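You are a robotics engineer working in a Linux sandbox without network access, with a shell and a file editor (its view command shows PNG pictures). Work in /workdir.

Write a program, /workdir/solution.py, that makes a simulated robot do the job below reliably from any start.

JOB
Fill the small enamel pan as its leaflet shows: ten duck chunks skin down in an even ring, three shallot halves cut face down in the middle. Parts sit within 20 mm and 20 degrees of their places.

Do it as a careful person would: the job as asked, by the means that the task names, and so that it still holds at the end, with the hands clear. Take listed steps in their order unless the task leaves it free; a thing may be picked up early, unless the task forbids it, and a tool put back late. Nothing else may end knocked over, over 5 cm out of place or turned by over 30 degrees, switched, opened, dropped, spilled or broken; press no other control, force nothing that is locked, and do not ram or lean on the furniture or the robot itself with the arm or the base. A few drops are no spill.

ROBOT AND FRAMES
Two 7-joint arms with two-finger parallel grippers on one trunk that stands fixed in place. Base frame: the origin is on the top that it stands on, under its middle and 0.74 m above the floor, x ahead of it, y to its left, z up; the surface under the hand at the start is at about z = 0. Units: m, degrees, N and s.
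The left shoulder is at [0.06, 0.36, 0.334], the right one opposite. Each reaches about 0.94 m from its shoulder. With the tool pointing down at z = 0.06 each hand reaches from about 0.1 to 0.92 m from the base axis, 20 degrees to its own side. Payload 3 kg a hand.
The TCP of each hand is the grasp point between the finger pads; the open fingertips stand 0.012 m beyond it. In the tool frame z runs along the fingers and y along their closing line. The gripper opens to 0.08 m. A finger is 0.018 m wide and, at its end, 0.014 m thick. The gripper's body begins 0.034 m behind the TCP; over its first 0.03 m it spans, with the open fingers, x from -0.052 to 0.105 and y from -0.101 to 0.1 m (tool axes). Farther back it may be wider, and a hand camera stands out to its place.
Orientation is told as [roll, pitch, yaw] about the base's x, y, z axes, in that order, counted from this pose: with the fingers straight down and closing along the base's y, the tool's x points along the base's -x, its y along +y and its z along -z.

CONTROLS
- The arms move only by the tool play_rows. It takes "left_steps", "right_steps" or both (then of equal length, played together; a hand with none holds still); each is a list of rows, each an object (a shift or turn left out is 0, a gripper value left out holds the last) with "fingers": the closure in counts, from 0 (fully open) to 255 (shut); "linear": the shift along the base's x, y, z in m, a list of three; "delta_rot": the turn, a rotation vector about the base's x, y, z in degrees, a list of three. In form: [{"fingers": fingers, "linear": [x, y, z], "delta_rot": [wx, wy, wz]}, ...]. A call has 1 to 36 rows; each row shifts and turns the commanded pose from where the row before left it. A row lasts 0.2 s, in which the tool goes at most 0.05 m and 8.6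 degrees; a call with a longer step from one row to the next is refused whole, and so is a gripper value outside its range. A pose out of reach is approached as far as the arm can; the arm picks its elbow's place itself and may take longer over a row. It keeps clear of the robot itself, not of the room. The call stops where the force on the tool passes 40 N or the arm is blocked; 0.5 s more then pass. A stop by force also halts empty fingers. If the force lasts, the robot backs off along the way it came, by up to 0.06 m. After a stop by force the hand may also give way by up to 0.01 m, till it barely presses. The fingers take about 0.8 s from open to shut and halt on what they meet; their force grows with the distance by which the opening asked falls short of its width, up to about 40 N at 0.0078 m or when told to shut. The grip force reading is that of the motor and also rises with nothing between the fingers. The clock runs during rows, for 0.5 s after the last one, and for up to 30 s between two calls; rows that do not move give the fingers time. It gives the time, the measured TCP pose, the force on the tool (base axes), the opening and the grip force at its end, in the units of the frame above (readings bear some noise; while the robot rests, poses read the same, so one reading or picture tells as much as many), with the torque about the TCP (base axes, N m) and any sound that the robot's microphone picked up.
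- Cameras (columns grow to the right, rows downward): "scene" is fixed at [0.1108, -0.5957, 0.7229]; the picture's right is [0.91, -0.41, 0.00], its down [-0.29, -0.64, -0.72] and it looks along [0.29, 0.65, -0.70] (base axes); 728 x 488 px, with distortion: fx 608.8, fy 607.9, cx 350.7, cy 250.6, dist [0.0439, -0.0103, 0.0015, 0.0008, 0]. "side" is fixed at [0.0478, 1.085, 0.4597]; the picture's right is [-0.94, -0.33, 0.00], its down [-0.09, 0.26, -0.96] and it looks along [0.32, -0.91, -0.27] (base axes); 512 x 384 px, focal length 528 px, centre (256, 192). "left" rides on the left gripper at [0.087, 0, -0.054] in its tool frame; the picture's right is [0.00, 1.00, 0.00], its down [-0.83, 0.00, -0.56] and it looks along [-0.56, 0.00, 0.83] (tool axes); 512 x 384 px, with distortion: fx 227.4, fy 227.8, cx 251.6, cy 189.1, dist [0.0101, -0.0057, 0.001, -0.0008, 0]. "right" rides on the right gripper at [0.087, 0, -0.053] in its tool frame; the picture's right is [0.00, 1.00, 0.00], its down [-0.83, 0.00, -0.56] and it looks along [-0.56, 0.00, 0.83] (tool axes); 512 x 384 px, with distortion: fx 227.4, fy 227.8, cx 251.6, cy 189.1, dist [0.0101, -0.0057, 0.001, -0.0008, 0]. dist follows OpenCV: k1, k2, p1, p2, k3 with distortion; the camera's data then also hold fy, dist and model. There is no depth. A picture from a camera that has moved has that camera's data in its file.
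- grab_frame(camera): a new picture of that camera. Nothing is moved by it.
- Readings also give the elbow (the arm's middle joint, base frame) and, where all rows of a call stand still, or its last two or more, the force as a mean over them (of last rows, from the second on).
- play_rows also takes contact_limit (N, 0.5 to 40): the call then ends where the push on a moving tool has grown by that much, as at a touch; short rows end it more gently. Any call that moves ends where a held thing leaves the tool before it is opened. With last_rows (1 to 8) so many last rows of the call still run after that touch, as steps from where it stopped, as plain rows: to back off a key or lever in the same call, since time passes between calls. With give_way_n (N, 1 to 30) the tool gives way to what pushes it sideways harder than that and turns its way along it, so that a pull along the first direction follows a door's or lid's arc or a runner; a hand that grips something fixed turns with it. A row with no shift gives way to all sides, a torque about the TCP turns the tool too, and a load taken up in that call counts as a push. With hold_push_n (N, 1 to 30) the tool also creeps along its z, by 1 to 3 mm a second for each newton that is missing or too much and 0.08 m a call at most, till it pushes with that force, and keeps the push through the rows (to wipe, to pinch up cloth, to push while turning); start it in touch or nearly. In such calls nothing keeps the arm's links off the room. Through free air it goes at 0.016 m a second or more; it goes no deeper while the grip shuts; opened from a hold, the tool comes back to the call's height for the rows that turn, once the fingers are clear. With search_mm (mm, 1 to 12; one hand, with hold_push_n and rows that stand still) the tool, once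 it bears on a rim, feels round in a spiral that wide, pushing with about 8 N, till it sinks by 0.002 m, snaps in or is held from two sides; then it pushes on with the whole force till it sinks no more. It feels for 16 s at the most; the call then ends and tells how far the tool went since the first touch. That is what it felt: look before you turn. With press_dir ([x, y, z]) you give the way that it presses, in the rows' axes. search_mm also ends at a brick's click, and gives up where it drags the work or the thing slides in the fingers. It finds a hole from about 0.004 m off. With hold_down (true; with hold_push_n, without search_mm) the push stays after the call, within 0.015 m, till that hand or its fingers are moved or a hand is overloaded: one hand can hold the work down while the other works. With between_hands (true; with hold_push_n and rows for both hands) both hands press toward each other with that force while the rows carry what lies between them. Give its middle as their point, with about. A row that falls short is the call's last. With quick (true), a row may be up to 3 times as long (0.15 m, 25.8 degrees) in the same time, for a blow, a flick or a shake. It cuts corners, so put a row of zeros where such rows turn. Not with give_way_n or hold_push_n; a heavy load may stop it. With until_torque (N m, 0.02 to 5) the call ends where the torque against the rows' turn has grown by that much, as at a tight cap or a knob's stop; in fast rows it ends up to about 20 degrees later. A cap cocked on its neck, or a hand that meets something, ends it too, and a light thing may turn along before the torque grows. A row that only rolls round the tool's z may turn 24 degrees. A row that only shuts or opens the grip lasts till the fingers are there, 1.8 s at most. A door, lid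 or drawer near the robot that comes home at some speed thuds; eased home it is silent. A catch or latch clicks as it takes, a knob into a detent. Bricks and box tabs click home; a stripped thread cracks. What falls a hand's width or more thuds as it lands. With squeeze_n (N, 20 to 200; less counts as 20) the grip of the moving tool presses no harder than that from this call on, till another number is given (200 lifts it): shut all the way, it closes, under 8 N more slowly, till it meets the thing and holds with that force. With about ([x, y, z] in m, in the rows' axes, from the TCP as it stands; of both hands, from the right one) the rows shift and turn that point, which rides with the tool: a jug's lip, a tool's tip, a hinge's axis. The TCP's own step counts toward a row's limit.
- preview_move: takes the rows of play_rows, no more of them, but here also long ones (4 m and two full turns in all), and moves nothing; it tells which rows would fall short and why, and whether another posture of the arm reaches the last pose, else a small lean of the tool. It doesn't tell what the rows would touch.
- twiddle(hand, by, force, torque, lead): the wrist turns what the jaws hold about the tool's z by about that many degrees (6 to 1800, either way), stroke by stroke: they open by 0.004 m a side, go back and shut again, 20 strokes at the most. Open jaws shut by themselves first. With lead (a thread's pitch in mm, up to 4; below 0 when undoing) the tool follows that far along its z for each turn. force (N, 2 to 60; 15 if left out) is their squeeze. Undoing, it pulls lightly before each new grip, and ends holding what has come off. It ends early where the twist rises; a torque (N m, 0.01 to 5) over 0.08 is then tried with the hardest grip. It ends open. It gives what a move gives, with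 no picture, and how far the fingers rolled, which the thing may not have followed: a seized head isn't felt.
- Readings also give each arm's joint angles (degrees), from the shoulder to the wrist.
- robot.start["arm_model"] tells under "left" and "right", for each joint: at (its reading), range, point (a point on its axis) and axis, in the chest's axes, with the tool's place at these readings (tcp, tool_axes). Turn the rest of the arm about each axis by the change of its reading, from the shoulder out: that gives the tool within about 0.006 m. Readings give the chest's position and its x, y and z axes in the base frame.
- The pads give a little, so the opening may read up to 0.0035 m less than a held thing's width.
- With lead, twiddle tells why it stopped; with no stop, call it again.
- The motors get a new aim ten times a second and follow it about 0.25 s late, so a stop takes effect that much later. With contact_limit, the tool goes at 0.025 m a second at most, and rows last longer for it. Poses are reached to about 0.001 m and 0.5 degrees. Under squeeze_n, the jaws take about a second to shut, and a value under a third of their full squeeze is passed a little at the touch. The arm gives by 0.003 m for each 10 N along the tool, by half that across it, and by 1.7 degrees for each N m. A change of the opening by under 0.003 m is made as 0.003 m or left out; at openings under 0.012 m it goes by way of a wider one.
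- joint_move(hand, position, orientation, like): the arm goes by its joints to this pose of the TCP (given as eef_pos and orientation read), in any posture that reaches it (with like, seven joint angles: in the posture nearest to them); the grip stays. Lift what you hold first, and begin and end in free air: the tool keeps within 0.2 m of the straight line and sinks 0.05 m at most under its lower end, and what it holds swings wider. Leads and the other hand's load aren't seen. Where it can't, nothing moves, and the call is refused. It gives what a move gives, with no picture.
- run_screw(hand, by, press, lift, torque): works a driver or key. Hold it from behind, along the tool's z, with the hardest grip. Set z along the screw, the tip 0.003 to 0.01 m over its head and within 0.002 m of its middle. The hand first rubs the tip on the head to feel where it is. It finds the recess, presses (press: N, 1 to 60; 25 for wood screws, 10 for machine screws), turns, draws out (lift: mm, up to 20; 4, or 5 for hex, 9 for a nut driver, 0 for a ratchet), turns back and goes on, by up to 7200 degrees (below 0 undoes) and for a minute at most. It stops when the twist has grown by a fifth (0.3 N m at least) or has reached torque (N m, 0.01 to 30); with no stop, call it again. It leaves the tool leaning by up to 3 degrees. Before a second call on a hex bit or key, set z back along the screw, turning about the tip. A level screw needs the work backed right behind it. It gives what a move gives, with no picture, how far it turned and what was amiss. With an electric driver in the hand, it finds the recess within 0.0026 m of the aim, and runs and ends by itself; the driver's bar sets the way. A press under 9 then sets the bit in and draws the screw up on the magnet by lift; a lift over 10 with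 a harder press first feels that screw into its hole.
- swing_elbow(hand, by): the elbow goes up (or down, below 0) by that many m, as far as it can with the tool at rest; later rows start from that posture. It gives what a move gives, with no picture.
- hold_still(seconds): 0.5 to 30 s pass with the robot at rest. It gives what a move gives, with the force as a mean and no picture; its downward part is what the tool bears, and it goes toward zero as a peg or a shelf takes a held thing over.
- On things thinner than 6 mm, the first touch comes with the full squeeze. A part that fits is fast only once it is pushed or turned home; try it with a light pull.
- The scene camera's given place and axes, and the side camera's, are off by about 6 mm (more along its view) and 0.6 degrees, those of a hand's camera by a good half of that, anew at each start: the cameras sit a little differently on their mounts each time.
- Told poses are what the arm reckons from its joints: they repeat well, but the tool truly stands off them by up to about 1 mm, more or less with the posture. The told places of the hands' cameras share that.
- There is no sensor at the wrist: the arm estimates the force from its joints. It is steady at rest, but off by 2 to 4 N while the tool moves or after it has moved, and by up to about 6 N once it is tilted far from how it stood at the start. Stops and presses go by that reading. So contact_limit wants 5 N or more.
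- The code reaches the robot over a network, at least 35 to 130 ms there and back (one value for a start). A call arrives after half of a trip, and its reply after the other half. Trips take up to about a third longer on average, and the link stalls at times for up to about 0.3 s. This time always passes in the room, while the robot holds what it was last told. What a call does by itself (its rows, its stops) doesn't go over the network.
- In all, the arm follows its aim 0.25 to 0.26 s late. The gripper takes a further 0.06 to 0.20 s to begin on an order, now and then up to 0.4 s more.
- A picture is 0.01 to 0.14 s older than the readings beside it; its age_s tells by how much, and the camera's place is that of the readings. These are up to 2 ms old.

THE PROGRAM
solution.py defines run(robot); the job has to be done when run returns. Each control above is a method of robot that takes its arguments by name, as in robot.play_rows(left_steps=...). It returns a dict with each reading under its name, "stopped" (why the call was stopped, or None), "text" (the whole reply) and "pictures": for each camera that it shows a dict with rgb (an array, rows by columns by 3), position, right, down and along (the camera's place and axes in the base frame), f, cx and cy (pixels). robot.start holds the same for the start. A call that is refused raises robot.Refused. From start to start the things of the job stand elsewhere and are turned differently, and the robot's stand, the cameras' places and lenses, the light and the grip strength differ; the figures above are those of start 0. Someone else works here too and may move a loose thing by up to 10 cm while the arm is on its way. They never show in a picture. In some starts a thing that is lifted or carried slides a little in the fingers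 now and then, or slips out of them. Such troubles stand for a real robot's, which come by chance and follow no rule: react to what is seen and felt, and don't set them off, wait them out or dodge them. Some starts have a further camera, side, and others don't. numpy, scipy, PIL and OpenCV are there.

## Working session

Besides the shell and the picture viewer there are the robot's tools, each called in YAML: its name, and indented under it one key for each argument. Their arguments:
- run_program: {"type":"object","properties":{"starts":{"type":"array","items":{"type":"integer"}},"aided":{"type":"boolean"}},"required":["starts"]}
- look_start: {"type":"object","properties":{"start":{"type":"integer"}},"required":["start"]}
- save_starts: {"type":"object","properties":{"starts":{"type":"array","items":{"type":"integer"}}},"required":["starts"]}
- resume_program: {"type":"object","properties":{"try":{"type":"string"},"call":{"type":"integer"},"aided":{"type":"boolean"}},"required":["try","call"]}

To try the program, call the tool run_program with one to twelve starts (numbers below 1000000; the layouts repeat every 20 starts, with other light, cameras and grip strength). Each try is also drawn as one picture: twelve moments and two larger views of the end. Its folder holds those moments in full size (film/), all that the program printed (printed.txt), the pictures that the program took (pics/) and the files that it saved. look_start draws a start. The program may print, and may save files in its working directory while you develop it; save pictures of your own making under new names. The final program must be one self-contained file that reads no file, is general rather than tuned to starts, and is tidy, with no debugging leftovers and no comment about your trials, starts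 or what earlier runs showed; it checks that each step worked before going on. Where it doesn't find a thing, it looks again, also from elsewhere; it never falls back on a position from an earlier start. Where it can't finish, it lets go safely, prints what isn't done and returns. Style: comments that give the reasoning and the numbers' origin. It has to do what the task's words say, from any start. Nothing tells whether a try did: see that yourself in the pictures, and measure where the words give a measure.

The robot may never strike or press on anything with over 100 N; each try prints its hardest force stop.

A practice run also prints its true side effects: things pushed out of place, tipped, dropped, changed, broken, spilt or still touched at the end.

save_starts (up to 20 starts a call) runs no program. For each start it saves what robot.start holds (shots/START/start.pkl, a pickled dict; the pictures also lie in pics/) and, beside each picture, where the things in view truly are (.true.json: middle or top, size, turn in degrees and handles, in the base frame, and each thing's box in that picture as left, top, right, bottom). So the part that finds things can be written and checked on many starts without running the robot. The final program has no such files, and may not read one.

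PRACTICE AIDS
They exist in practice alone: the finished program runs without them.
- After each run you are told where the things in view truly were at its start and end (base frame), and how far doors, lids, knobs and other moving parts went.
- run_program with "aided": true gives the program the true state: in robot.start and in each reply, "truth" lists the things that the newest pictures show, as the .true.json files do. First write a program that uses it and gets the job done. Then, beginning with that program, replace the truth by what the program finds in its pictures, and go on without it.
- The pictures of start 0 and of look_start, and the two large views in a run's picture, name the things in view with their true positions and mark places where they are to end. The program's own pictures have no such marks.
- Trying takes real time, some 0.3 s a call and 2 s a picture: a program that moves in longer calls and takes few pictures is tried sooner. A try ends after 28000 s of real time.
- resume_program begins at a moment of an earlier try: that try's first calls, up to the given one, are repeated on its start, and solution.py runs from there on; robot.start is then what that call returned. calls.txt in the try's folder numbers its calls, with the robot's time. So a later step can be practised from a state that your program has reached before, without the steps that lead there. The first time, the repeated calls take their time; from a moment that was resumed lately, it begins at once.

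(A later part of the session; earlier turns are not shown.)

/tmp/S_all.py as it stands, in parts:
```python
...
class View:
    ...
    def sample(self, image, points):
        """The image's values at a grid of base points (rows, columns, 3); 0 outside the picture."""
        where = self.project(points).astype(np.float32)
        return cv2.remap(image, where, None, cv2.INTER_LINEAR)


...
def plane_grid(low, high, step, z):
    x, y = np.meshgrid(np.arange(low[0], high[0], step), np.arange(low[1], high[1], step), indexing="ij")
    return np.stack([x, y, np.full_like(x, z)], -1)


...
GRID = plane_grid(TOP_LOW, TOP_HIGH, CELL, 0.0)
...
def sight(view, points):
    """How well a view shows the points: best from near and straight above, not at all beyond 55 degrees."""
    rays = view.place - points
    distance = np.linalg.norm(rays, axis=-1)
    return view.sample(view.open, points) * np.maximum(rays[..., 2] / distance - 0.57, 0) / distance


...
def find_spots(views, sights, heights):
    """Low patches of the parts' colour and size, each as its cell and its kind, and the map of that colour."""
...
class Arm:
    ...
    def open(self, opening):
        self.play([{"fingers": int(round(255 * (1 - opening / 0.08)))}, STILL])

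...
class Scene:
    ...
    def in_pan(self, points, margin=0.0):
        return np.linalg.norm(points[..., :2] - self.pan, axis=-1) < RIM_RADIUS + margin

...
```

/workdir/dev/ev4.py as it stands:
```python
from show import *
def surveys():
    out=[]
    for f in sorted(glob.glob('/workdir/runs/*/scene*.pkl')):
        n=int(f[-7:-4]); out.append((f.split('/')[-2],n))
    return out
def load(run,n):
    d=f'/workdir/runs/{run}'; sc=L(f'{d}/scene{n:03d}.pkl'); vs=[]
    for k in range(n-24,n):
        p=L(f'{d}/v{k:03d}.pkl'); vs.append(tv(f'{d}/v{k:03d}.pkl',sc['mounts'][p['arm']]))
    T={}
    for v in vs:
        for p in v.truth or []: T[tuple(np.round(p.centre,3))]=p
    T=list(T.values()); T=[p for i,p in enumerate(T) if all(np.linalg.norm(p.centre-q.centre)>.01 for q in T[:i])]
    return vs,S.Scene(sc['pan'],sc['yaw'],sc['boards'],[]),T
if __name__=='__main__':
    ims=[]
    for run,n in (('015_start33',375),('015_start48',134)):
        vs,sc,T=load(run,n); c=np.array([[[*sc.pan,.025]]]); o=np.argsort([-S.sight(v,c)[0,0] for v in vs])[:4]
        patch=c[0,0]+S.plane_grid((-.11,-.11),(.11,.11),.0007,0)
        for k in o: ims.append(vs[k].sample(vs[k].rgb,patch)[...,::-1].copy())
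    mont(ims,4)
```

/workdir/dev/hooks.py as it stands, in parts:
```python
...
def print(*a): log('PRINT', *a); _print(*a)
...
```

```bash
cd /workdir; cat src/f_arm.py src/h_plan.py
```

```text
# The hand in the tool frame, as the pictures show it: the palm, the block behind it, the camera with its
# bracket, and balls (middle, radius) for the flange, its plug and the last joint.
FINGERS = np.vstack([finger_section(z) * (1, side, 1) for z in np.linspace(0.012, -0.034, 13) for side in (1, -1)])
BOXES = [((-0.020, -0.101, -0.110), (0.020, 0.101, -0.034)), ((-0.052, -0.018, -0.085), (-0.020, 0.018, -0.040)),
         ((0.072, -0.014, -0.085), (0.094, 0.014, -0.044)), ((0.094, -0.014, -0.080), (0.108, 0.014, -0.054)),
         ((0.020, -0.010, -0.100), (0.072, 0.010, -0.075))]
PALM = np.vstack([box_skin(*box, 0.01) for box in BOXES])
WRIST = np.array([(0, 0, -0.13, 0.048), (0, 0, -0.17, 0.048), (0, 0, -0.207, 0.06),
                  (0, 0.06, -0.14, 0.03), (0, -0.06, -0.14, 0.03)])
# All of that more coarsely, as balls, with the fingers half open.
OUTLINE = np.vstack([box_skin(*box, 0.045) for box in BOXES + [((-0.009, -0.037, -0.034), (0.009, 0.037, 0.012))]])
OUTLINE = np.vstack([np.pad(OUTLINE, ((0, 0), (0, 1))), WRIST])
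# Heights, and how near to the axis of either pedestal the robot's preview lets a hand come there.
KEEP_OUT = (0.145, 0.30), (0.095, 0.14)

LOW, HIGH = 0.067, 0.34  # from here up the hand clears the parts and the rim, from there everything
REST = np.array([0.36, 0.58, 0.42, 30, 0])  # of the left hand: high and well aside
SHIFTS = np.array([[*far * heading(way), 0, 0] for far in np.arange(0, 0.3, 0.01) for way in range(0, 360, 15)])
STILL = {"linear": [0.0, 0.0, 0.0]}


# A pose is [x, y, z, yaw, pitch]. The fingers close level, across the heading that yaw gives; a
# positive pitch leans the hand toward that heading, and at 34 degrees its camera looks straight down.
def tool_axes(poses):
    return Rotation.from_euler("ZY", poses[..., 3:], degrees=True).as_matrix() @ TOOL_DOWN


def raised(pose, z):
    return np.array([pose[0], pose[1], max(pose[2], z), pose[3], pose[4]])


def upright(pose):
    return pose * [1, 1, 1, 1, 0]


def between(start, end, shift, angle):
    """Evenly spaced poses after start up to end, at most shift (m) and angle (degrees) apart."""
    count = max(np.linalg.norm((end - start)[:3]) / shift, np.linalg.norm((end - start)[3:]) / angle, 1)
    return np.linspace(start, end, int(np.ceil(count)) + 1)[1:]


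def unit(v):
    return v / np.linalg.norm(v, axis=-1, keepdims=True)


class Setback(Exception):
    """A step did not go as planned; the scene has to be looked at again."""


class Arm:
    def __init__(self, robot, name):
        self.robot, self.name = robot, name
        self.side = 1 if name == "left" else -1
        self.shoulder = np.add(robot.start["chest position"], robot.start["arm_model"][name]["point"][0])
        self.mirror = np.array([1, self.side, 1, self.side, 1])
        self.mount, self.gains = None, np.ones(3)  # of its camera, till that is calibrated
        self.shunned = []  # poses that were out of reach or came to nothing
        self.read(robot.start)
        self.home = self.pose

    def read(self, reply):
        angles = reply[self.name + "_orientation"]
        self.axes = Rotation.from_euler("xyz", angles, degrees=True).as_matrix() @ TOOL_DOWN
        self.width = reply[self.name + "_width"]
        # The joints tell which of the full turns the yaw is in, so that it is unwound the right way.
        j1, _, j3, _, j5, j6, j7 = reply[self.name + "_joint angles"]
        wound = self.side * (j7 - j1 - j3 + j5 * np.cos(np.radians(j6)))
        self.pose = np.array([*reply[self.name + "_eef_pos"], wound + wrap(angles[2] - wound), angles[1]])

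    def wrist(self, poses):
        """Where joints 5 and 6 cross: 0.207 m behind the TCP and 0.088 m aside, by the arm's model."""
        back = -tool_axes(poses)[..., 2]
        flange = poses[:, :3] + 0.207 * back
        inward = (self.shoulder - flange) * [1, 1, 0]
        return flange + 0.088 * unit(inward - back * np.sum(inward * back, axis=1, keepdims=True))

    def twist(self, poses):
        """How far joint 7 is from the middle of its range, -209 to 119 degrees."""
        return poses[:, 3] - bearing((self.wrist(poses) - self.shoulder).T) + 45 * self.side

    def unwound(self, poses):
        """The same poses, each with its yaw in the full turn that suits joint 7."""
        twist = self.twist(poses)
        return poses + np.outer(wrap(twist) - twist, [0, 0, 0, 1, 0])

    def from_pedestals(self, poses):
        """How much room the hand has before the robot holds it back from a pedestal or a shoulder."""
        x, y, z = np.moveaxis(poses[:, None, :3] + OUTLINE[:, :3] @ np.swapaxes(tool_axes(poses), 1, 2), 2, 0)
        distance = np.hypot(x - self.shoulder[0], np.abs(y) - abs(self.shoulder[1])) - OUTLINE[:, 3]
        return np.min(distance - np.interp(z, *KEEP_OUT), axis=1)

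    def unhindered(self, pose):
        """The pose, shifted level by as little as gives the hand room and lets the arm fold or stretch to it."""
        for poses in (pose[None], pose + SHIFTS):
            line = self.wrist(poses) - self.shoulder  # from 0.21 to 0.70 m long between the ends of joint 4
            free = (np.linalg.norm(line[:, :2], axis=1) > 0.25) & (np.linalg.norm(line, axis=1) < 0.67)
            free &= self.from_pedestals(poses) > 0.015
            if free.any():
                break
        return poses[np.argmax(free)]

    def way_up(self, pose, z):
        """Straight out from among the parts, on up to z, and upright there."""
        above = [raised(pose, LOW + 0.02), raised(pose, z), upright(raised(pose, z))]
        return [raised(pose, LOW), *map(self.unhindered, above)]

    def strain(self, poses):
        """0 for an easy posture, about 1 where the arm is folded, stretched, wound up or in its own way."""
        line, back = self.shoulder - self.wrist(poses), -tool_axes(poses)[..., 2]
        span, inward = np.linalg.norm(line, axis=1), unit(line * [1, 1, 0])
        # With the elbow up, upper arm (0.327 m) and forearm (0.393 m, cranked by 12 degrees) make a triangle.
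        corner = np.arccos(np.clip((0.393 ** 2 + span ** 2 - 0.327 ** 2) / (2 * 0.393 * span), -1, 1))
        forearm = np.degrees(np.arcsin(line[:, 2] / span) + corner) + 12
        bend = 90 - forearm - np.degrees(np.arctan2(np.sum(back * inward, axis=1), back[:, 2]))
        sideways = np.degrees(np.arcsin(np.abs(np.cross(inward, back)[:, 2])))
        # With the hand in line with the forearm, a lean to the side swings the elbow far out.
        excess = [(0.29 - span) / 0.07, (span - 0.64) / 0.04, (np.abs(self.twist(poses)) - 130) / 25,
                  (10 - bend) / 25, (sideways - np.maximum(bend, 0) - 8) / 25, 1 - self.from_pedestals(poses) / 0.012]
        strain = np.sum(np.maximum(excess, 0) ** 2, axis=0)
        for pose in self.shunned:  # such a pose is as good as barred, and those like it are suspect
            apart = np.sum(((poses - pose) / [0.03, 0.03, 0.03, 25, 25]) ** 2, axis=1)
            strain += 0.4 * np.exp(-apart) + 2 * np.exp(-80 * apart)
        return strain

    def rows(self, path, shift, angle):
        """Rows along a path, with a still row at each corner, as the arm follows a quarter second late."""
        rows, pose, axes = [], self.pose, self.axes
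        for corner in path:
            if rows and np.allclose(corner, pose):
                continue
            for step in between(pose, corner, shift, angle):
                turned = Rotation.from_matrix(tool_axes(step) @ axes.T).as_rotvec(degrees=True)
                rows.append({"linear": (step - pose)[:3].tolist(), "delta_rot": turned.tolist()})
                pose, axes = step, tool_axes(step)
            rows.append(STILL)
        return rows

    def play(self, rows, **options):
        """Plays rows, 36 to a call, and tells why they were stopped, or None."""
        for first in range(0, len(rows), 36):
            reply = self.robot.play_rows(**{self.name + "_steps": rows[first:first + 36]}, **options)
            self.read(reply)
            if reply["stopped"]:
                return reply["stopped"]
        return None

    def at(self, pose):
        return np.linalg.norm((self.pose - pose)[:3]) < 0.005 and np.linalg.norm((self.pose - pose)[3:]) < 3

    def move(self, *path):
        stopped = self.play(self.rows(path, 0.035, 7))
        if stopped or not self.at(path[-1]):
            raise Setback(f"the {self.name} hand did not arrive ({stopped or 'out of reach'})")

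    def hop(self, pose):
        """Goes to an upright pose by the joints, with the elbow straight up; under rows it wanders off."""
        j1 = -self.side * bearing(pose[:2] - self.shoulder[:2])
        with contextlib.suppress(self.robot.Refused):
            self.read(self.robot.joint_move(hand=self.name, position=pose[:3].tolist(), orientation=[0, 0, wrap(pose[3])],
                                            like=[j1, 0, 0, 115, 0, 65, self.side * pose[3] + j1]))

    def travel(self, pose):
        """Goes up to where the hand clears everything, and over to stand high and upright above a pose."""
        way, goal = self.way_up(self.pose, HIGH), self.way_up(pose, HIGH)[-1]
        self.play(self.rows(way, 0.035, 7))
        if self.pose[2] < HIGH - 0.01:  # the rows have led the arm into its own way
            self.hop(way[-1])
        if self.pose[2] < HIGH - 0.01:
            raise Setback(f"the {self.name} hand could not be lifted")
        self.hop(goal)
        if not self.at(goal):
            self.move(self.unhindered((self.pose + goal) / 2), goal)

    def lower(self, pose):
        """Goes down by feel, slowly for the last centimetre, and tells by how much a touch cut it short."""
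        # The force reading drifts by up to 4 N while the arm moves, and most while it still goes sideways.
        for above, shift, limit in ((0.036, 0.005, 10), (0.01, 0.005, 7), (0, 0.002, 7)):
            goal = pose + [0, 0, above, 0, 0]
            if self.pose[2] > goal[2] and self.play(self.rows([goal], shift, 3), contact_limit=limit):
                break
        return np.linalg.norm((self.pose - pose)[:3])

    def reaches(self, path):
        rows = [row for row in self.rows(path, 0.25, 60) if row is not STILL]
        try:
            return "every row is in reach" in self.robot.preview_move(**{self.name + "_steps": rows})["text"]
        except self.robot.Refused:
            return False

    def open(self, opening):
        self.play([{"fingers": int(round(255 * (1 - opening / 0.08)))}, STILL])

    def shut(self):
        """Grips with the least force that the jaws offer, and tells the width held."""
        self.play([{"fingers": 255}, STILL], squeeze_n=20)
        return self.width

    def look(self):
        picture = self.robot.grab_frame(camera=self.name)["pictures"][self.name]
        return View(picture, self.width, np.zeros(6) if self.mount is None else self.mount, self.gains)


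# A chunk on its edge tips over at 46 degrees, so the hand swings it through 64 and lets it settle.
# At a lean beyond -32 degrees the camera would meet the ground, beyond 52 the block.
TIP = 64
LEANS = np.arange(-32, 53, 4)
# The jaws' play round the part, the grip's shift toward the side of the lean, and what that choice costs.
GRIPS = [(0.014, 0, 0), (0.007, 0, 0.15), (0.012, 0.004, 0.25)]
MOST_COST = 8  # stereo draws things too wide, so a step that seems to cut 1 cm into them is still tried by feel
HOVER = np.array([0, 0, 0.065, 0, 0])  # over a grasp: the part shows above the fingertips
CARRY = np.array([0, 0, 0.085, 0, 0])  # over a release: a held part clears the rim, and the camera sees it


@dataclass
class Grasp:
    arm: Arm
    part: Part
    pose: np.ndarray
    width: float
    opening: float
    tip: int  # +1 or -1 to tip the part over forward or backward, 0 to keep it as it lies
    to_pan: bool
    cost: float
    release: np.ndarray = None  # the pose in which the part is let go
    after: Part = None  # the part as it will then lie


def ways_to_take(part):
    """Each way as (yaw, width, tip, to_pan, cost), where cost counts the steps that the way wastes."""
    if part.kind == "shallot":
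        return [(yaw, 2 * HALF["shallot"][0], 0, True, 0) for yaw in range(0, 360, 15)]
    ways = []
    for axis in np.argsort(np.abs(part.axes[2]))[:2]:
        for yaw in bearing(part.axes[:, axis]) + np.array([-90, 90]):
            width, skin = 2 * HALF["chunk"][axis], -part.axes[:, 2]
            # The ring leaves room for the fingers only inside and outside, so it goes in held across.
            ready = part.face_down() and axis == 1
            ways.append((yaw, width, 0, ready, 0 if ready else 1.5))
            if not part.face_down() and axis != 2:
                ways += [(yaw, width, tip, False, 0.2) for tip in (1, -1) if tip * skin @ heading(yaw) > -0.5]
    return ways


def grasps(scene, arm, part, room):
    """All grasps of a part by one arm, with their costs."""
    options, poses = [], []
    for way, lean, (play, shift, risk) in itertools.product(ways_to_take(part), LEANS, GRIPS):
        yaw, width, tip, to_pan, waste = way
        if not LEANS[0] <= lean + tip * TIP <= LEANS[-1] or (to_pan and abs(lean) > 28):
            continue
        pose = np.array([*(part.centre + shift * np.sign(lean) * heading(yaw)), yaw, lean])
        if part.kind == "shallot":
            # The dome is upright only at its foot, so the fingertips go down to 3 mm over the ground.
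            fingers = tool_axes(pose)
            pose[:2] -= 0.008 * fingers[:2, 2]
            pose[2] += 0.003 - HALF["shallot"][2] + 0.012 * abs(fingers[2, 2]) + 0.009 * abs(fingers[2, 0])
        else:
            pose[2] += part.half_height() - (0.006 if tip else 0.0035)  # the pads cover its upper two thirds
        poses.append(pose)
        options.append((width, width + play, tip, to_pan, waste + risk + (not tip) * abs(lean) / 100))
    poses = arm.unwound(np.array(poses))
    costs = room.cost(arm, poses, [option[1] for option in options])
    for snag in scene.snags:  # whichever hand closes along the same line there is likely to meet it again
        costs += 2 * (np.linalg.norm((poses - snag)[:, :2], axis=1) < 0.02) * (np.abs(wrap(poses[:, 3] - snag[3], 180)) < 8)
    found = [Grasp(arm, part, pose, *option[:4], option[4] + cost) for pose, option, cost in zip(poses, options, costs)]
    useful = [grasp for grasp in found if grasp.tip or grasp.to_pan]
    return useful if min(grasp.cost for grasp in useful) < 1 else found  # merely moving it aside is a last resort


def targets_in_pan(scene, grasp):
    """Rows of x, y, z, yaw, pitch and cost for every free place of the part's kind."""
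    rows, lean = [], grasp.pose[4]
    for middle, outward in scene.places(grasp.part.kind):
        if all(other is grasp.part or np.linalg.norm(other.centre[:2] - middle) > 0.034 for other in scene.parts):
            yaws = outward + (np.array([-90, 90]) if grasp.part.kind == "chunk" else np.arange(0, 360, 15))
            rows += [(*middle, FLOOR_Z, yaw, pitch, abs(pitch - lean) / 100)
                     for yaw in yaws for pitch in {lean, lean / 2, 0}]
    return np.reshape(rows, (-1, 6))


def targets_aside(scene, grasp, room):
    """Rows as above for level spots with room for a part; food belongs on a board rather than the top."""
    ground = scene.ground(GRID)
    level = cv2.dilate(room.heights, disc(0.026)) < cv2.erode(ground, disc(0.026)) + 0.002
    free = level & ~scene.in_pan(GRID) & ~scene.by_loose_shallot(GRID)
    spots = np.dstack([GRID[..., :2], ground])[::7, ::7][free[::7, ::7]]
    costs = np.linalg.norm((spots - grasp.part.centre)[:, :2], axis=1) + 1.0 * (spots[:, 2] == 0)
    return np.reshape([(*spots[i], yaw, grasp.pose[4] + grasp.tip * TIP, costs[i])
                       for i in np.argsort(costs)[:110] for yaw in range(0, 360, 20)], (-1, 6))


def add_release(scene, grasp, room):
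    """Gives the grasp its best way to put the part down, and adds the cost of that."""
    arm, part = grasp.arm, grasp.part
    targets = targets_in_pan(scene, grasp) if grasp.to_pan else targets_aside(scene, grasp, room)
    if not len(targets):
        grasp.cost = np.inf
        return
    poses = arm.unwound(targets[:, :5])
    turned = tool_axes(poses) @ tool_axes(grasp.pose).T
    poses[:, :3] += turned @ (grasp.pose[:3] - part.centre) + np.outer(part.half_height(turned), UP)
    costs = targets[:, 5] + room.cost(arm, poses, grasp.width + 0.005) + np.abs(poses[:, 3] - grasp.pose[3]) / 2000
    short_list = np.argsort(costs)[:60]
    lying = turn_y(90 * grasp.tip) @ turn_z(-grasp.pose[3]) @ part.axes  # its axes after a release at yaw 0
    if not grasp.to_pan:  # there it has to be taken up again, for a step that gets it on
        onward = [(0, 0, 0.02, yaw, (0, -16, 48)[tip])
                  for yaw, _, tip, to_pan, _ in ways_to_take(Part(part.kind, part.centre, lying)) if tip or to_pan]
        costs[short_list] += np.min([room.cost(arm, arm.unwound(upright(targets[short_list, :5]) + way), 0.044)
                                     for way in onward], axis=0)
    best = short_list[np.argmin(costs[short_list])]
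    grasp.release, yaw = poses[best], poses[best, 3]
    above = np.array(arm.way_up(grasp.pose + HOVER, 0.2)[1:3] + arm.way_up(grasp.release + CARRY, 0.2)[1:3])
    grasp.cost += costs[best] + room.crowding(arm, above, grasp.opening).sum()
    grasp.after = Part.resting(part.kind, targets[best, :3] + 0.007 * grasp.tip * heading(yaw), turn_z(yaw) @ lying)


def best_grasp(scene, arms, working, room):
    """The next step with the most room to it, or None if every one would run into something."""
    loose = [part for part in scene.parts if not scene.seated(part)]
    shallots_left = any(part.kind == "shallot" for part in loose)
    if shallots_left:  # they go in first, as on the leaflet; till then a chunk is only moved out of their way
        loose = [part for part in loose if scene.by_loose_shallot(part.centre) or scene.in_pan(part.centre)]
    options = [grasp for arm in arms for part in loose for grasp in grasps(scene, arm, part, room)]
    if shallots_left:
        options = [grasp for grasp in options if grasp.part.kind == "shallot" or not grasp.to_pan]
        for grasp in options:
            grasp.cost += grasp.part.kind == "chunk"
    for grasp in options:
        grasp.cost += 0.3 * (grasp.arm is not working) - 0.5 * (scene.in_pan(grasp.part.centre) or grasp.to_pan)
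    best, least, rooms = None, MOST_COST, {}
    for count, grasp in enumerate(sorted(options, key=lambda grasp: grasp.cost)[:60]):
        if grasp.cost > least - 0.15 or (count > 10 and least < 1):
            break
        if grasp.part not in rooms:
            rooms[grasp.part] = Clearance(scene.heights(without=grasp.part))
        add_release(scene, grasp, rooms[grasp.part])
        if grasp.cost < least:
            best, least = grasp, grasp.cost
    return best
```

```bash
cd /workdir; cat src/i_job.py; cat dev/hooks.py dev/show.py dev/data.py dev/sum.sh
```

```text
# Where each hand looks from: x, y, z, yaw and pitch for the left one, mirrored for the right. The views
# lie about 0.12 m apart for stereo, high over leaflets and tools, and are turned to show the mount's error.
SURVEY = np.array([
    (0.27, 0.33, 0.27, 10, 34), (0.40, 0.33, 0.27, 20, 30), (0.52, 0.32, 0.31, 10, 30), (0.52, 0.19, 0.31, 0, 30),
    (0.52, 0.06, 0.31, 0, 30), (0.45, -0.03, 0.21, 0, 34), (0.45, -0.17, 0.21, -20, 20), (0.36, -0.20, 0.21, -90, 25),
    (0.28, -0.16, 0.22, -150, 25), (0.36, -0.03, 0.20, -60, 25), (0.24, -0.16, 0.21, 0, 34), (0.26, -0.02, 0.21, 0, 34)])
SURVEY_SHIFTS = [(0, 0, 0, 0, 0), (-0.03, 0.04, 0.02, 10, 0), (-0.015, -0.04, 0.03, -10, 0)]  # one look after another
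MOST_STEPS, MOST_SETBACKS = 70, 14  # the job takes 23 steps if all goes well


class Job:
    def __init__(self, robot):
        self.arms = [Arm(robot, "left"), Arm(robot, "right")]
        self.working = self.arms[0]
        self.shifts = itertools.cycle(SURVEY_SHIFTS)
        self.scene = None
        self.held = None  # the grasp that is under way, from shutting the fingers to opening them

    def call(self, arm, pose):
        """Sends the other arm to rest, and brings this one over a pose."""
        for other in self.arms:
            if other is not arm and not other.at(REST * other.mirror):
                other.travel(REST * other.mirror)
        self.working = arm
        arm.travel(pose)

    def survey(self):
        """Looks over the whole top with both hands and builds the scene anew."""
        views, path = [], SURVEY + next(self.shifts)
        for arm in sorted(self.arms, key=lambda arm: arm is not self.working):
            self.call(arm, path[0] * arm.mirror)
            arm.open(0.08)
            own = []
            for pose in path * arm.mirror:
                arm.move(pose)
                own.append(arm.look())
            if arm.mount is None:
                arm.mount = calibrate(own)
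                if arm.mount is None:
                    raise Setback(f"the pictures of the {arm.name} camera do not agree")
                arm.gains = white_balance(own)
            for view in own:
                view.gains = arm.gains
            views += own
        pan = find_pan(views, self.scene.pan_yaw if self.scene else 0)
        if pan is None:
            raise Setback("the pan was not found")
        scene, heights = Scene(*pan, find_boards(views), self.scene.snags if self.scene else []), stereo_heights(views)
        scene.parts = find_parts(views, scene, heights, self.scene.parts if self.scene else [])
        scene.take_clutter(heights)
        self.scene = scene

    def choose(self):
        """The best next step that the robot's own preview finds in reach, with its hand over it, or None."""
        room = Clearance(self.scene.heights())
        for _ in range(40):
            grasp = best_grasp(self.scene, self.arms, self.working, room)
            if grasp is None:
                break
            arm = grasp.arm
            self.call(arm, grasp.pose)
            there = arm.way_up(grasp.pose + HOVER, HIGH)[:0:-1] + [raised(grasp.pose, LOW), grasp.pose]
            onward = room.route(arm, grasp.pose, grasp.release + CARRY) + [raised(grasp.release, LOW), grasp.release]
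            if arm.reaches(there + onward + arm.way_up(grasp.release, HIGH)):
                return grasp
            arm.shunned.append(grasp.release if arm.reaches(there) else grasp.pose)
        return None

    def pick(self, grasp):
        """Takes the part, or tells by False that it lies otherwise than planned."""
        arm, part = grasp.arm, grasp.part
        arm.move(*arm.way_up(grasp.pose + HOVER, HIGH)[:0:-1])
        seen = refind(part, arm.look(), self.scene, 0.012)
        if seen is None:
            arm.shunned.append(grasp.pose)
            raise Setback(f"a {part.kind} is no longer where it was")
        shift, turned = seen.centre - part.centre, seen.turn_from(part)
        part.centre, part.axes = seen.centre, seen.axes
        if np.linalg.norm(shift) > 0.005 or np.linalg.norm(turned) > 12:
            return False
        grasp.pose = grasp.pose + [*shift, turned[2], 0]
        arm.open(grasp.opening)
        if arm.lower(grasp.pose) > 0.004:
            arm.shunned.append(grasp.pose)
            self.scene.snags.append(grasp.pose)
            raise Setback(f"the hand touched something over a {part.kind}")
        self.held = grasp
        if not -0.006 < arm.shut() - grasp.width < 0.002:  # the pads give by up to 3.5 mm
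            arm.shunned.append(grasp.pose)
            if part.kind == "shallot" or not 0.018 < arm.width < 0.033:
                raise Setback(f"the fingers closed to {arm.width:.3f} m on a {part.kind}")
            part.axes = part.axes @ turn_z(90)  # its length was taken for its width
            self.let_go()
            return False
        self.scene.parts.remove(part)
        return True

    def put(self, grasp):
        arm, scene, kind, width = grasp.arm, self.scene, grasp.part.kind, grasp.arm.width
        arm.move(*Clearance(scene.heights()).route(arm, arm.pose, grasp.release + CARRY))
        if grasp.to_pan and not pan_stays(arm.look(), scene.pan):
            raise Setback("the pan is no longer where it was")
        # A part that has slid in the fingers touches down a few mm early, one that meets a neighbour far more.
        if arm.lower(grasp.release - [0, 0, 0.001, 0, 0]) > 0.010 or arm.width < width - 0.009:
            raise Setback(f"a {kind} could not be set down as planned")
        self.held = None
        arm.open(arm.width + (0.014 if grasp.tip else 0.007))
        arm.move(raised(arm.pose, LOW), arm.unhindered(arm.pose + CARRY))
        arm.open(0.05)
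        seen = refind(grasp.after, arm.look(), scene, 0.02)
        if seen is None:
            raise Setback(f"a {kind} is not where it was put")
        scene.parts.append(seen)

    def let_go(self):
        """Puts what the hand still holds back where it was taken, and opens the hand."""
        grasp, self.held = self.held, None
        arm = grasp.arm
        arm.shunned.append(grasp.release)
        if arm.shut() > 0.012 and np.linalg.norm((arm.pose - grasp.pose)[:3]) > 0.005:
            with contextlib.suppress(Setback):
                arm.move(*Clearance(self.scene.heights()).route(arm, arm.pose, grasp.pose + HOVER),
                         grasp.pose + HOVER / 2)
            arm.lower(arm.pose - (arm.pose - grasp.pose) * [0, 0, 1, 0, 0])
        arm.open(min(arm.width + 0.009, 0.08))

    def lacking(self):
        """For each kind, how many places are not filled to within three quarters of what the job allows."""
        seated = [part.kind for part in self.scene.parts if self.scene.seated(part, 0.015, 15)] if self.scene else []
        return {kind: count - seated.count(kind) for kind, count in WANTED.items() if seated.count(kind) < count}

    def work(self):
        """Steps follow a survey for as long as they go as planned; only a survey can call the job done."""
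        steps = setbacks = idle = 0
        while setbacks < MOST_SETBACKS and idle < len(SURVEY_SHIFTS):
            try:
                self.survey()
                if not self.lacking() or steps >= MOST_STEPS:
                    return
                idle += 1
                if len(self.scene.parts) < sum(WANTED.values()) and idle == 1:
                    continue  # something is hidden: look again from elsewhere before going on without it
                while steps < MOST_STEPS:
                    grasp = self.choose()
                    if grasp is None:
                        break
                    steps, idle = steps + 1, 0
                    if self.pick(grasp):
                        self.put(grasp)
            except Setback as setback:
                print(f"Looking again: {setback}.")
                setbacks += 1
                if self.held:
                    self.let_go()


def run(robot):
    job = Job(robot)
    job.work()
    try:
        for arm in sorted(job.arms, key=lambda arm: arm is not job.working):
            arm.travel(arm.home)
    except Setback as setback:
        print(f"Not done: {setback}.")
    for kind, count in job.lacking().items():
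        print(f"Not done: {count} of the {WANTED[kind]} {kind} places in the pan are not seen to be filled.")


import pickle, time
T0 = time.time()
DEV = {'n': 0, 'truth': None, 't': 0, 'low': 9}
def log(*a):
    with np.printoptions(precision=4, suppress=True, linewidth=200):
        open('log.txt', 'a').write(f"[{DEV['t']:.0f}|{time.time()-T0:.0f}] " + ' '.join(f'{x:.4f}' if isinstance(x, float) else str(x) for x in a) + '\n')
_print = print
def print(*a): log('PRINT', *a); _print(*a)
def ri(x): return np.round(x).astype(int).tolist()
def rp(p): return ri(p * [1000, 1000, 1000, 1, 1])
_read = Arm.read
def read(s, r):
    s.reply = r; DEV['t'] = r['t']; _read(s, r); DEV['low'] = min(DEV['low'], r[s.name + '_elbow'][2])
    if r['stopped'] and 'as much as was asked' not in r['stopped']: log('   STOP', s.name, r['stopped'], rp(s.pose), r[s.name + '_ft_force'], s.width)
    for k in r:
        if ('sound' in k or 'hear' in k) and r[k]: log('   SOUND', k, r[k])
Arm.read = read
def look(s):
    o = s.robot.grab_frame(camera=s.name); p = o['pictures'][s.name]; DEV['truth'] = o.get('truth'); m = np.zeros(6) if s.mount is None else s.mount
    pickle.dump(dict(p, truth=o.get('truth'), width=s.width, mount=m, arm=s.name, pose=s.pose), open(f"v{DEV['n']:03d}.pkl", 'wb'))
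    v = View(p, s.width, m, s.gains); v.n = DEV['n']; DEV['n'] += 1
    return v
Arm.look = look
def wrapm(cls, name, after):
    old = getattr(cls, name)
    def new(s, *a):
        r = old(s, *a); after(s, r, *a); return r
    setattr(cls, name, new)
wrapm(Arm, 'shut', lambda s, r: log('  shut', r, ri(s.reply[s.name + '_joint angles'])))
wrapm(Arm, 'lower', lambda s, r, p: log('  lower', r, s.reply[s.name + '_ft_force'], s.width, 'touch' if s.reply['stopped'] else '', ri(s.reply[s.name + '_joint angles'])))
wrapm(Arm, 'hop', lambda s, r, p: log('  hop' if s.at(p) else '  hop FAILED', s.name, rp(p), ri(s.reply[s.name + '_joint angles']), s.reply['stopped'] or ''))
def _re(s, ok, path):
    if not ok:
        try: log('  unreachable', rp(path[4]), rp(path[-5]), len([r for r in s.rows(path, 0.25, 60) if r is not STILL]), s.robot.preview_move(**{s.name + "_steps": [r for r in s.rows(path, 0.25, 60) if r is not STILL]})['text'][:200])
        except Exception as e: log('  refused', e)
wrapm(Arm, 'reaches', _re)
def _ch(s, g):
    if g is None: return log('PLAN none')
    r0 = Clearance(s.scene.heights())
    r1 = Clearance(s.scene.heights(without=g.part))
    log(f'PLAN v{DEV["n"]} {g.arm.name} {g.part.kind} tip{g.tip} pan{int(g.to_pan)} cost {g.cost:.2f} open {g.opening:.3f}', rp(g.pose), ri(r0.gaps(g.arm, g.pose[None], g.opening)[0] * 1000), '->', rp(g.release), ri(r1.gaps(g.arm, g.release[None], g.width + .005)[0] * 1000), np.round(g.arm.strain(np.array([g.pose, g.release])), 2), f"elbow {DEV['low']:.2f}")
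    DEV['low'] = 9
wrapm(Job, 'choose', _ch)
def true_parts(truth):
    out = []
    for u in truth:
        k = 'chunk' if 'chunk' in u['name'] else 'shallot' if 'shallot' in u['name'] else None
        if k:
            ax = np.eye(3) if k == 'shallot' else turn_z(u['yaw']) @ turn([np.radians(u['tilt']), 0, 0])
            out.append(Part(k, np.array(u['centre']), ax))
    return out
def err(q):
    if not DEV['truth']: return ''
    p = min(true_parts(DEV['truth']), key=lambda p: np.linalg.norm(p.centre - q.centre))
    return f"ERR {ri((q.centre - p.centre) * 1000)} {np.linalg.norm(q.turn_from(p)):.0f}" + (' KIND' if p.kind != q.kind else '')
_refind = refind
def refind(part, view, scene, reach):
    q = _refind(part, view, scene, reach); r = q or fit_part(part.kind, part.foot(), [view], [o for o in scene.parts if o is not part], reach + 0.004, part)
    log(f'  see v{view.n}', 'OK' if q else 'NONE', r.kind, ri((r.centre - part.centre) * 1000), ri(r.turn_from(part)), f'm{r.match:.1f}', err(r))
    return q
def _sv(s, r):
    sc = s.scene; pickle.dump(dict(n=DEV['n'], pan=sc.pan, yaw=sc.pan_yaw, boards=sc.boards, clutter=np.float32(sc.clutter), parts=[(p.kind, p.centre, p.axes) for p in sc.parts], mounts={a.name: a.mount for a in s.arms}), open(f"scene{DEV['n']:03d}.pkl", 'wb'))
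    log(f'SURVEY v{DEV["n"]}', *[a.gains.round(2)[::2] for a in s.arms], sc.pan, sc.pan_yaw, len(sc.parts), s.lacking(), 'm', [round(float(p.match), 1) for p in sc.parts], [err(p)[4:] for p in sc.parts] if DEV['truth'] else '')
wrapm(Job, 'survey', _sv)
from ev1 import *
def tile(v,p,q,others=(),txt=''):
    patch=p.centre+S.plane_grid((-.036,-.036),(.036,.036),.0004,0.005)
    im=(255*(v.sample(v.rgb,patch)[...,::-1]/255.)**.7).astype(np.uint8); l=q.surfaces(v.place,patch); a=im.copy()
    im[(l!=np.roll(l,1,0))|(l!=np.roll(l,1,1))]=(0,255,0)
    o=np.moveaxis(S.evidence(v,patch,[o for o in others if np.linalg.norm(o.centre-p.centre)<.09]),0,2)
    m=np.clip(np.dstack([o[...,6:8].max(2),o[...,2],o[...,:2].max(2)])*85,0,255).astype(np.uint8)
    cv2.putText(a,txt,(2,12),0,.4,(255,255,255)); return np.vstack([a,im,m])
if __name__=='__main__':
    D=sets(); V={v.f[14:]:v for vs in D.values() for v in vs}; R=L('/tmp/R.pkl'); ims=[]
    bad=[x for x in R if x[2]!=x[3] or x[5]>10 or np.linalg.norm(x[4][:2])>2.5]
    for x in [x for x in bad if '010' in x[0] and x[2]!='sh'][:7]+[x for x in bad if '006' in x[0] and x[2]!='sh'][::3][:9]:
        v=V[x[0]]; p=v.truth[x[1]]; ot=[o for o in v.truth if o is not p]
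        q=S.fit_part(p.centre-p.half_height()*S.UP,[v],ot,.012); ims.append(tile(v,p,q,ot,f'{x[0][-8:-4]} {x[2]}>{cls(q)} {x[7]:.0f}'))
    mont(ims,8)
import sys,pickle,glob,os,time,numpy as np,cv2
sys.path.insert(0,'/workdir/dev')
from mont import mont
import types
S=types.ModuleType('S'); sys.modules['S']=S
src=''.join(open(f).read() for f in sorted(glob.glob('/workdir/src/*.py')))
open('/tmp/S_all.py','w').write(src)
exec(compile(src,'/tmp/S_all.py','exec'),S.__dict__)
def L(f): return pickle.load(open(f,'rb'))
STARTS=[0,1,2,4,8,10,11,12,16,18]
def views(s,cal=True,close=False):
    d=f'/workdir/runs/006_start{s}'
    out={}
    for h in 'lr':
        vs=[S.View(L(f'{d}/{h}{i}.pkl'),0.08,np.zeros(6),np.ones(3)) for i in range(7)]
        if cal:
            f=f'/tmp/mount_{s}{h}.npy'
            if not os.path.exists(f): np.save(f,S.calibrate(vs))
            m=np.load(f)
            if close: vs=[S.View(L(f),0.08,np.zeros(6),np.ones(3)) for f in sorted(glob.glob(f'{d}/{h}c*.pkl'))]
            for v in vs: v.remount(m)
        out[h]=vs
    return out
def truth(s):
    import json
    th={}
    for f in glob.glob(f'/workdir/shots/{s%20}/pics/*.true.json'):
        for t in json.load(open(f))['things']: th[(t['name'],tuple(t['centre']))]=t
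    return list(th.values())
def survey(d):
    out={}
    for h in 'lr':
        vs=[S.View(L(f'/workdir/runs/{d}/{h}{i}.pkl'),0.08,np.zeros(6),np.ones(3)) for i in range(12)]
        f=f'/tmp/mount_{d}{h}.npy'
        if not os.path.exists(f):
            t=time.time(); m=S.calibrate(vs); np.save(f,m)
        for v in vs: v.remount(np.load(f))
        out[h]=vs
    return out
def hcol(h,top=0.16):
    return cv2.applyColorMap(np.clip(h/top*255,0,255).astype(np.uint8),cv2.COLORMAP_TURBO)[::-1,::-1].copy()
for d in "$@"; do echo "== $d: $(grep -c PLAN.v $d/log.txt) plans, $(grep -c unreach $d/log.txt) unreachable, lowest elbow $(grep -o 'elbow 0.[0-9]*' $d/log.txt | sort | head -1)"
python3 - $d <<'P'
import sys,re
L=open(sys.argv[1]+'/log.txt').read().splitlines()
for l in L:
    s=False
    if any(k in l for k in ('PRINT','STOP','SOUND','NONE','KIND','refused','FAILED','unreach')): s=True
    if 'SURVEY' in l:
        m=re.search(r'm (\[.*?\])',l); ms=eval(m.group(1)); es=eval(l[m.end():].strip() or '[]')
        bad=[e for e in es if 'KIND' in e or max(map(abs,eval(e.split(']')[0]+']')))>3 or int(e.split(']')[1].split()[0])>8]
        print(l[:m.start()],'min m',min(ms,default=0),bad)
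    if 'PLAN v' in l and float(re.search(r'cost (\S+)',l).group(1))>(0.9 if 'pan0' in l else 0.2): s=True
    if 'PLAN v' in l and 'tip0 pan0' in l: s=True
    if ' see ' in l:
        if float(re.search(r' m(\S+)',l).group(1))<1.6: s=True
        m=re.search(r'ERR (\[.*?\]) (\d+)',l)
        if m and (max(map(abs,eval(m.group(1))))>3 or int(m.group(2))>10): s=True
        m=re.search(r'(\[[-\d, ]*\]) (\[[-\d, ]*\])',l)
        if max(map(abs,eval(m.group(1))))>6 or max(map(abs,eval(m.group(2))))>14: s=True
    if ' lower ' in l and float(l.split()[2])>0.004: s=True
    if s: print(l[:230])
P
done
```

```bash
cd /workdir/dev; cat ev1.py | head -40; cat > ev12.py <<'E'
from ev4 import *
import multiprocessing as mp
from scipy import ndimage
def feats(a):
    run,n=a; vs,sc,T=load(run,n); out=[]
    sights=np.array([S.sight(v,S.GRID+.025*S.UP) for v in vs],np.float32)
    spots,share=S.find_spots(vs,sights,np.zeros(S.GRID.shape[:2]))
    for p in T:
        (i,j),k=min(spots,key=lambda s:np.linalg.norm((S.GRID[s[0]]-p.centre)[:2])); c=S.GRID[i,j]
        pts=c+S.plane_grid((-.02,-.02),(.0201,.0201),.002,0.025)
        W=[];F=[]
        for v in vs:
            s=S.sight(v,pts)
            if s.max()<=0: continue
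            W.append(s); F.append(v.sample(v.rgb.astype(np.float32),pts)*v.gains)
        out.append((p.kind[0],(p.centre-c)[:2],np.float32(W),np.float32(F),bool(sc.in_pan(p.centre))))
    return run,n,out
if __name__=='__main__':
    A=[(r,n) for r,n in surveys() if r>='015' and (n==24 or 'start61' in r or n==max(m for q,m in surveys() if q==r))]
    with mp.Pool(2) as P: R=P.map(feats,A)
    pickle.dump(R,open('/tmp/kinds2.pkl','wb')); print(len(R))
E
time python3 ev12.py
```

```text
from pdata import *
import collections
def cls(p): return 'sh' if p.kind=='shallot' else ['end','side','flat'][np.argmax(np.abs(p.axes[2]))]+('U' if p.axes[2,2]<-.9 else '')
def ang(p,q):
    if p.kind=='shallot' or q.kind=='shallot': return 0
    return min(np.degrees(S.Rotation.from_matrix(p.axes@S.turn_z(k)@q.axes.T).magnitude()) for k in (0,180))
def one(job):
    v,i=job; p=v.truth[i]; rng=np.random.default_rng(i)
    spot=p.centre-p.half_height()*S.UP+np.append(rng.uniform(-.005,.005,2),0)
    q=S.fit_part(p.kind,spot,[v],[o for o in v.truth if o is not p],0.012)
    r=p.centre-v.place
    return v.f[14:],i,cls(p),cls(q),(q.centre-p.centre)*1000,ang(p,q),q.match,np.degrees(np.arccos(-r[2]/np.linalg.norm(r))),np.linalg.norm(r),(q.centre-p.centre)[:2]@r[:2]/np.linalg.norm(r[:2])*1000
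def getjobs(D):
    jobs=[]
    for k,vs in D.items():
        if 'c' not in k: continue
        for v in vs:
            for i,p in enumerate(v.truth):
                r=p.centre-v.place; d=np.linalg.norm(r)
                if d<0.2 and -r[2]/d>0.62 and v.sample(v.open,p.centre+S.plane_grid((-.02,-.02),(.021,.021),.01,0)).all(): jobs.append((v,i))
    return jobs
def report(R,tag=''):
    o=tag
    for c in ('sh','side','flat'):
        r=[x for x in R if x[2]==c]; g=[x for x in r if x[3]==c]; e=np.array([np.linalg.norm(x[4][:2]) for x in g])
        o+=f" | {c} {dict(collections.Counter(x[3] for x in r if x[3]!=c))} e{np.percentile(e,[50,90,100]).round(1)} r{np.mean([x[9] for x in g]):.1f} a{np.percentile([x[5] for x in g],[90,100]).round()}"
    print(o,flush=True)
if __name__=='__main__':
    jobs=getjobs(sets()); jobs=[j for k,j in enumerate(jobs) if '010' in j[0].f or k%2]
    for a in sys.argv[1:] or ['']:
        old=dict(S.__dict__); exec(a,S.__dict__); R=[one(j) for j in jobs]; report(R,a); S.__dict__.update(old)
    pickle.dump(R,open('/tmp/R.pkl','wb'))
60
real	0m29.498s
user	0m52.599s
sys	0m2.833s
```

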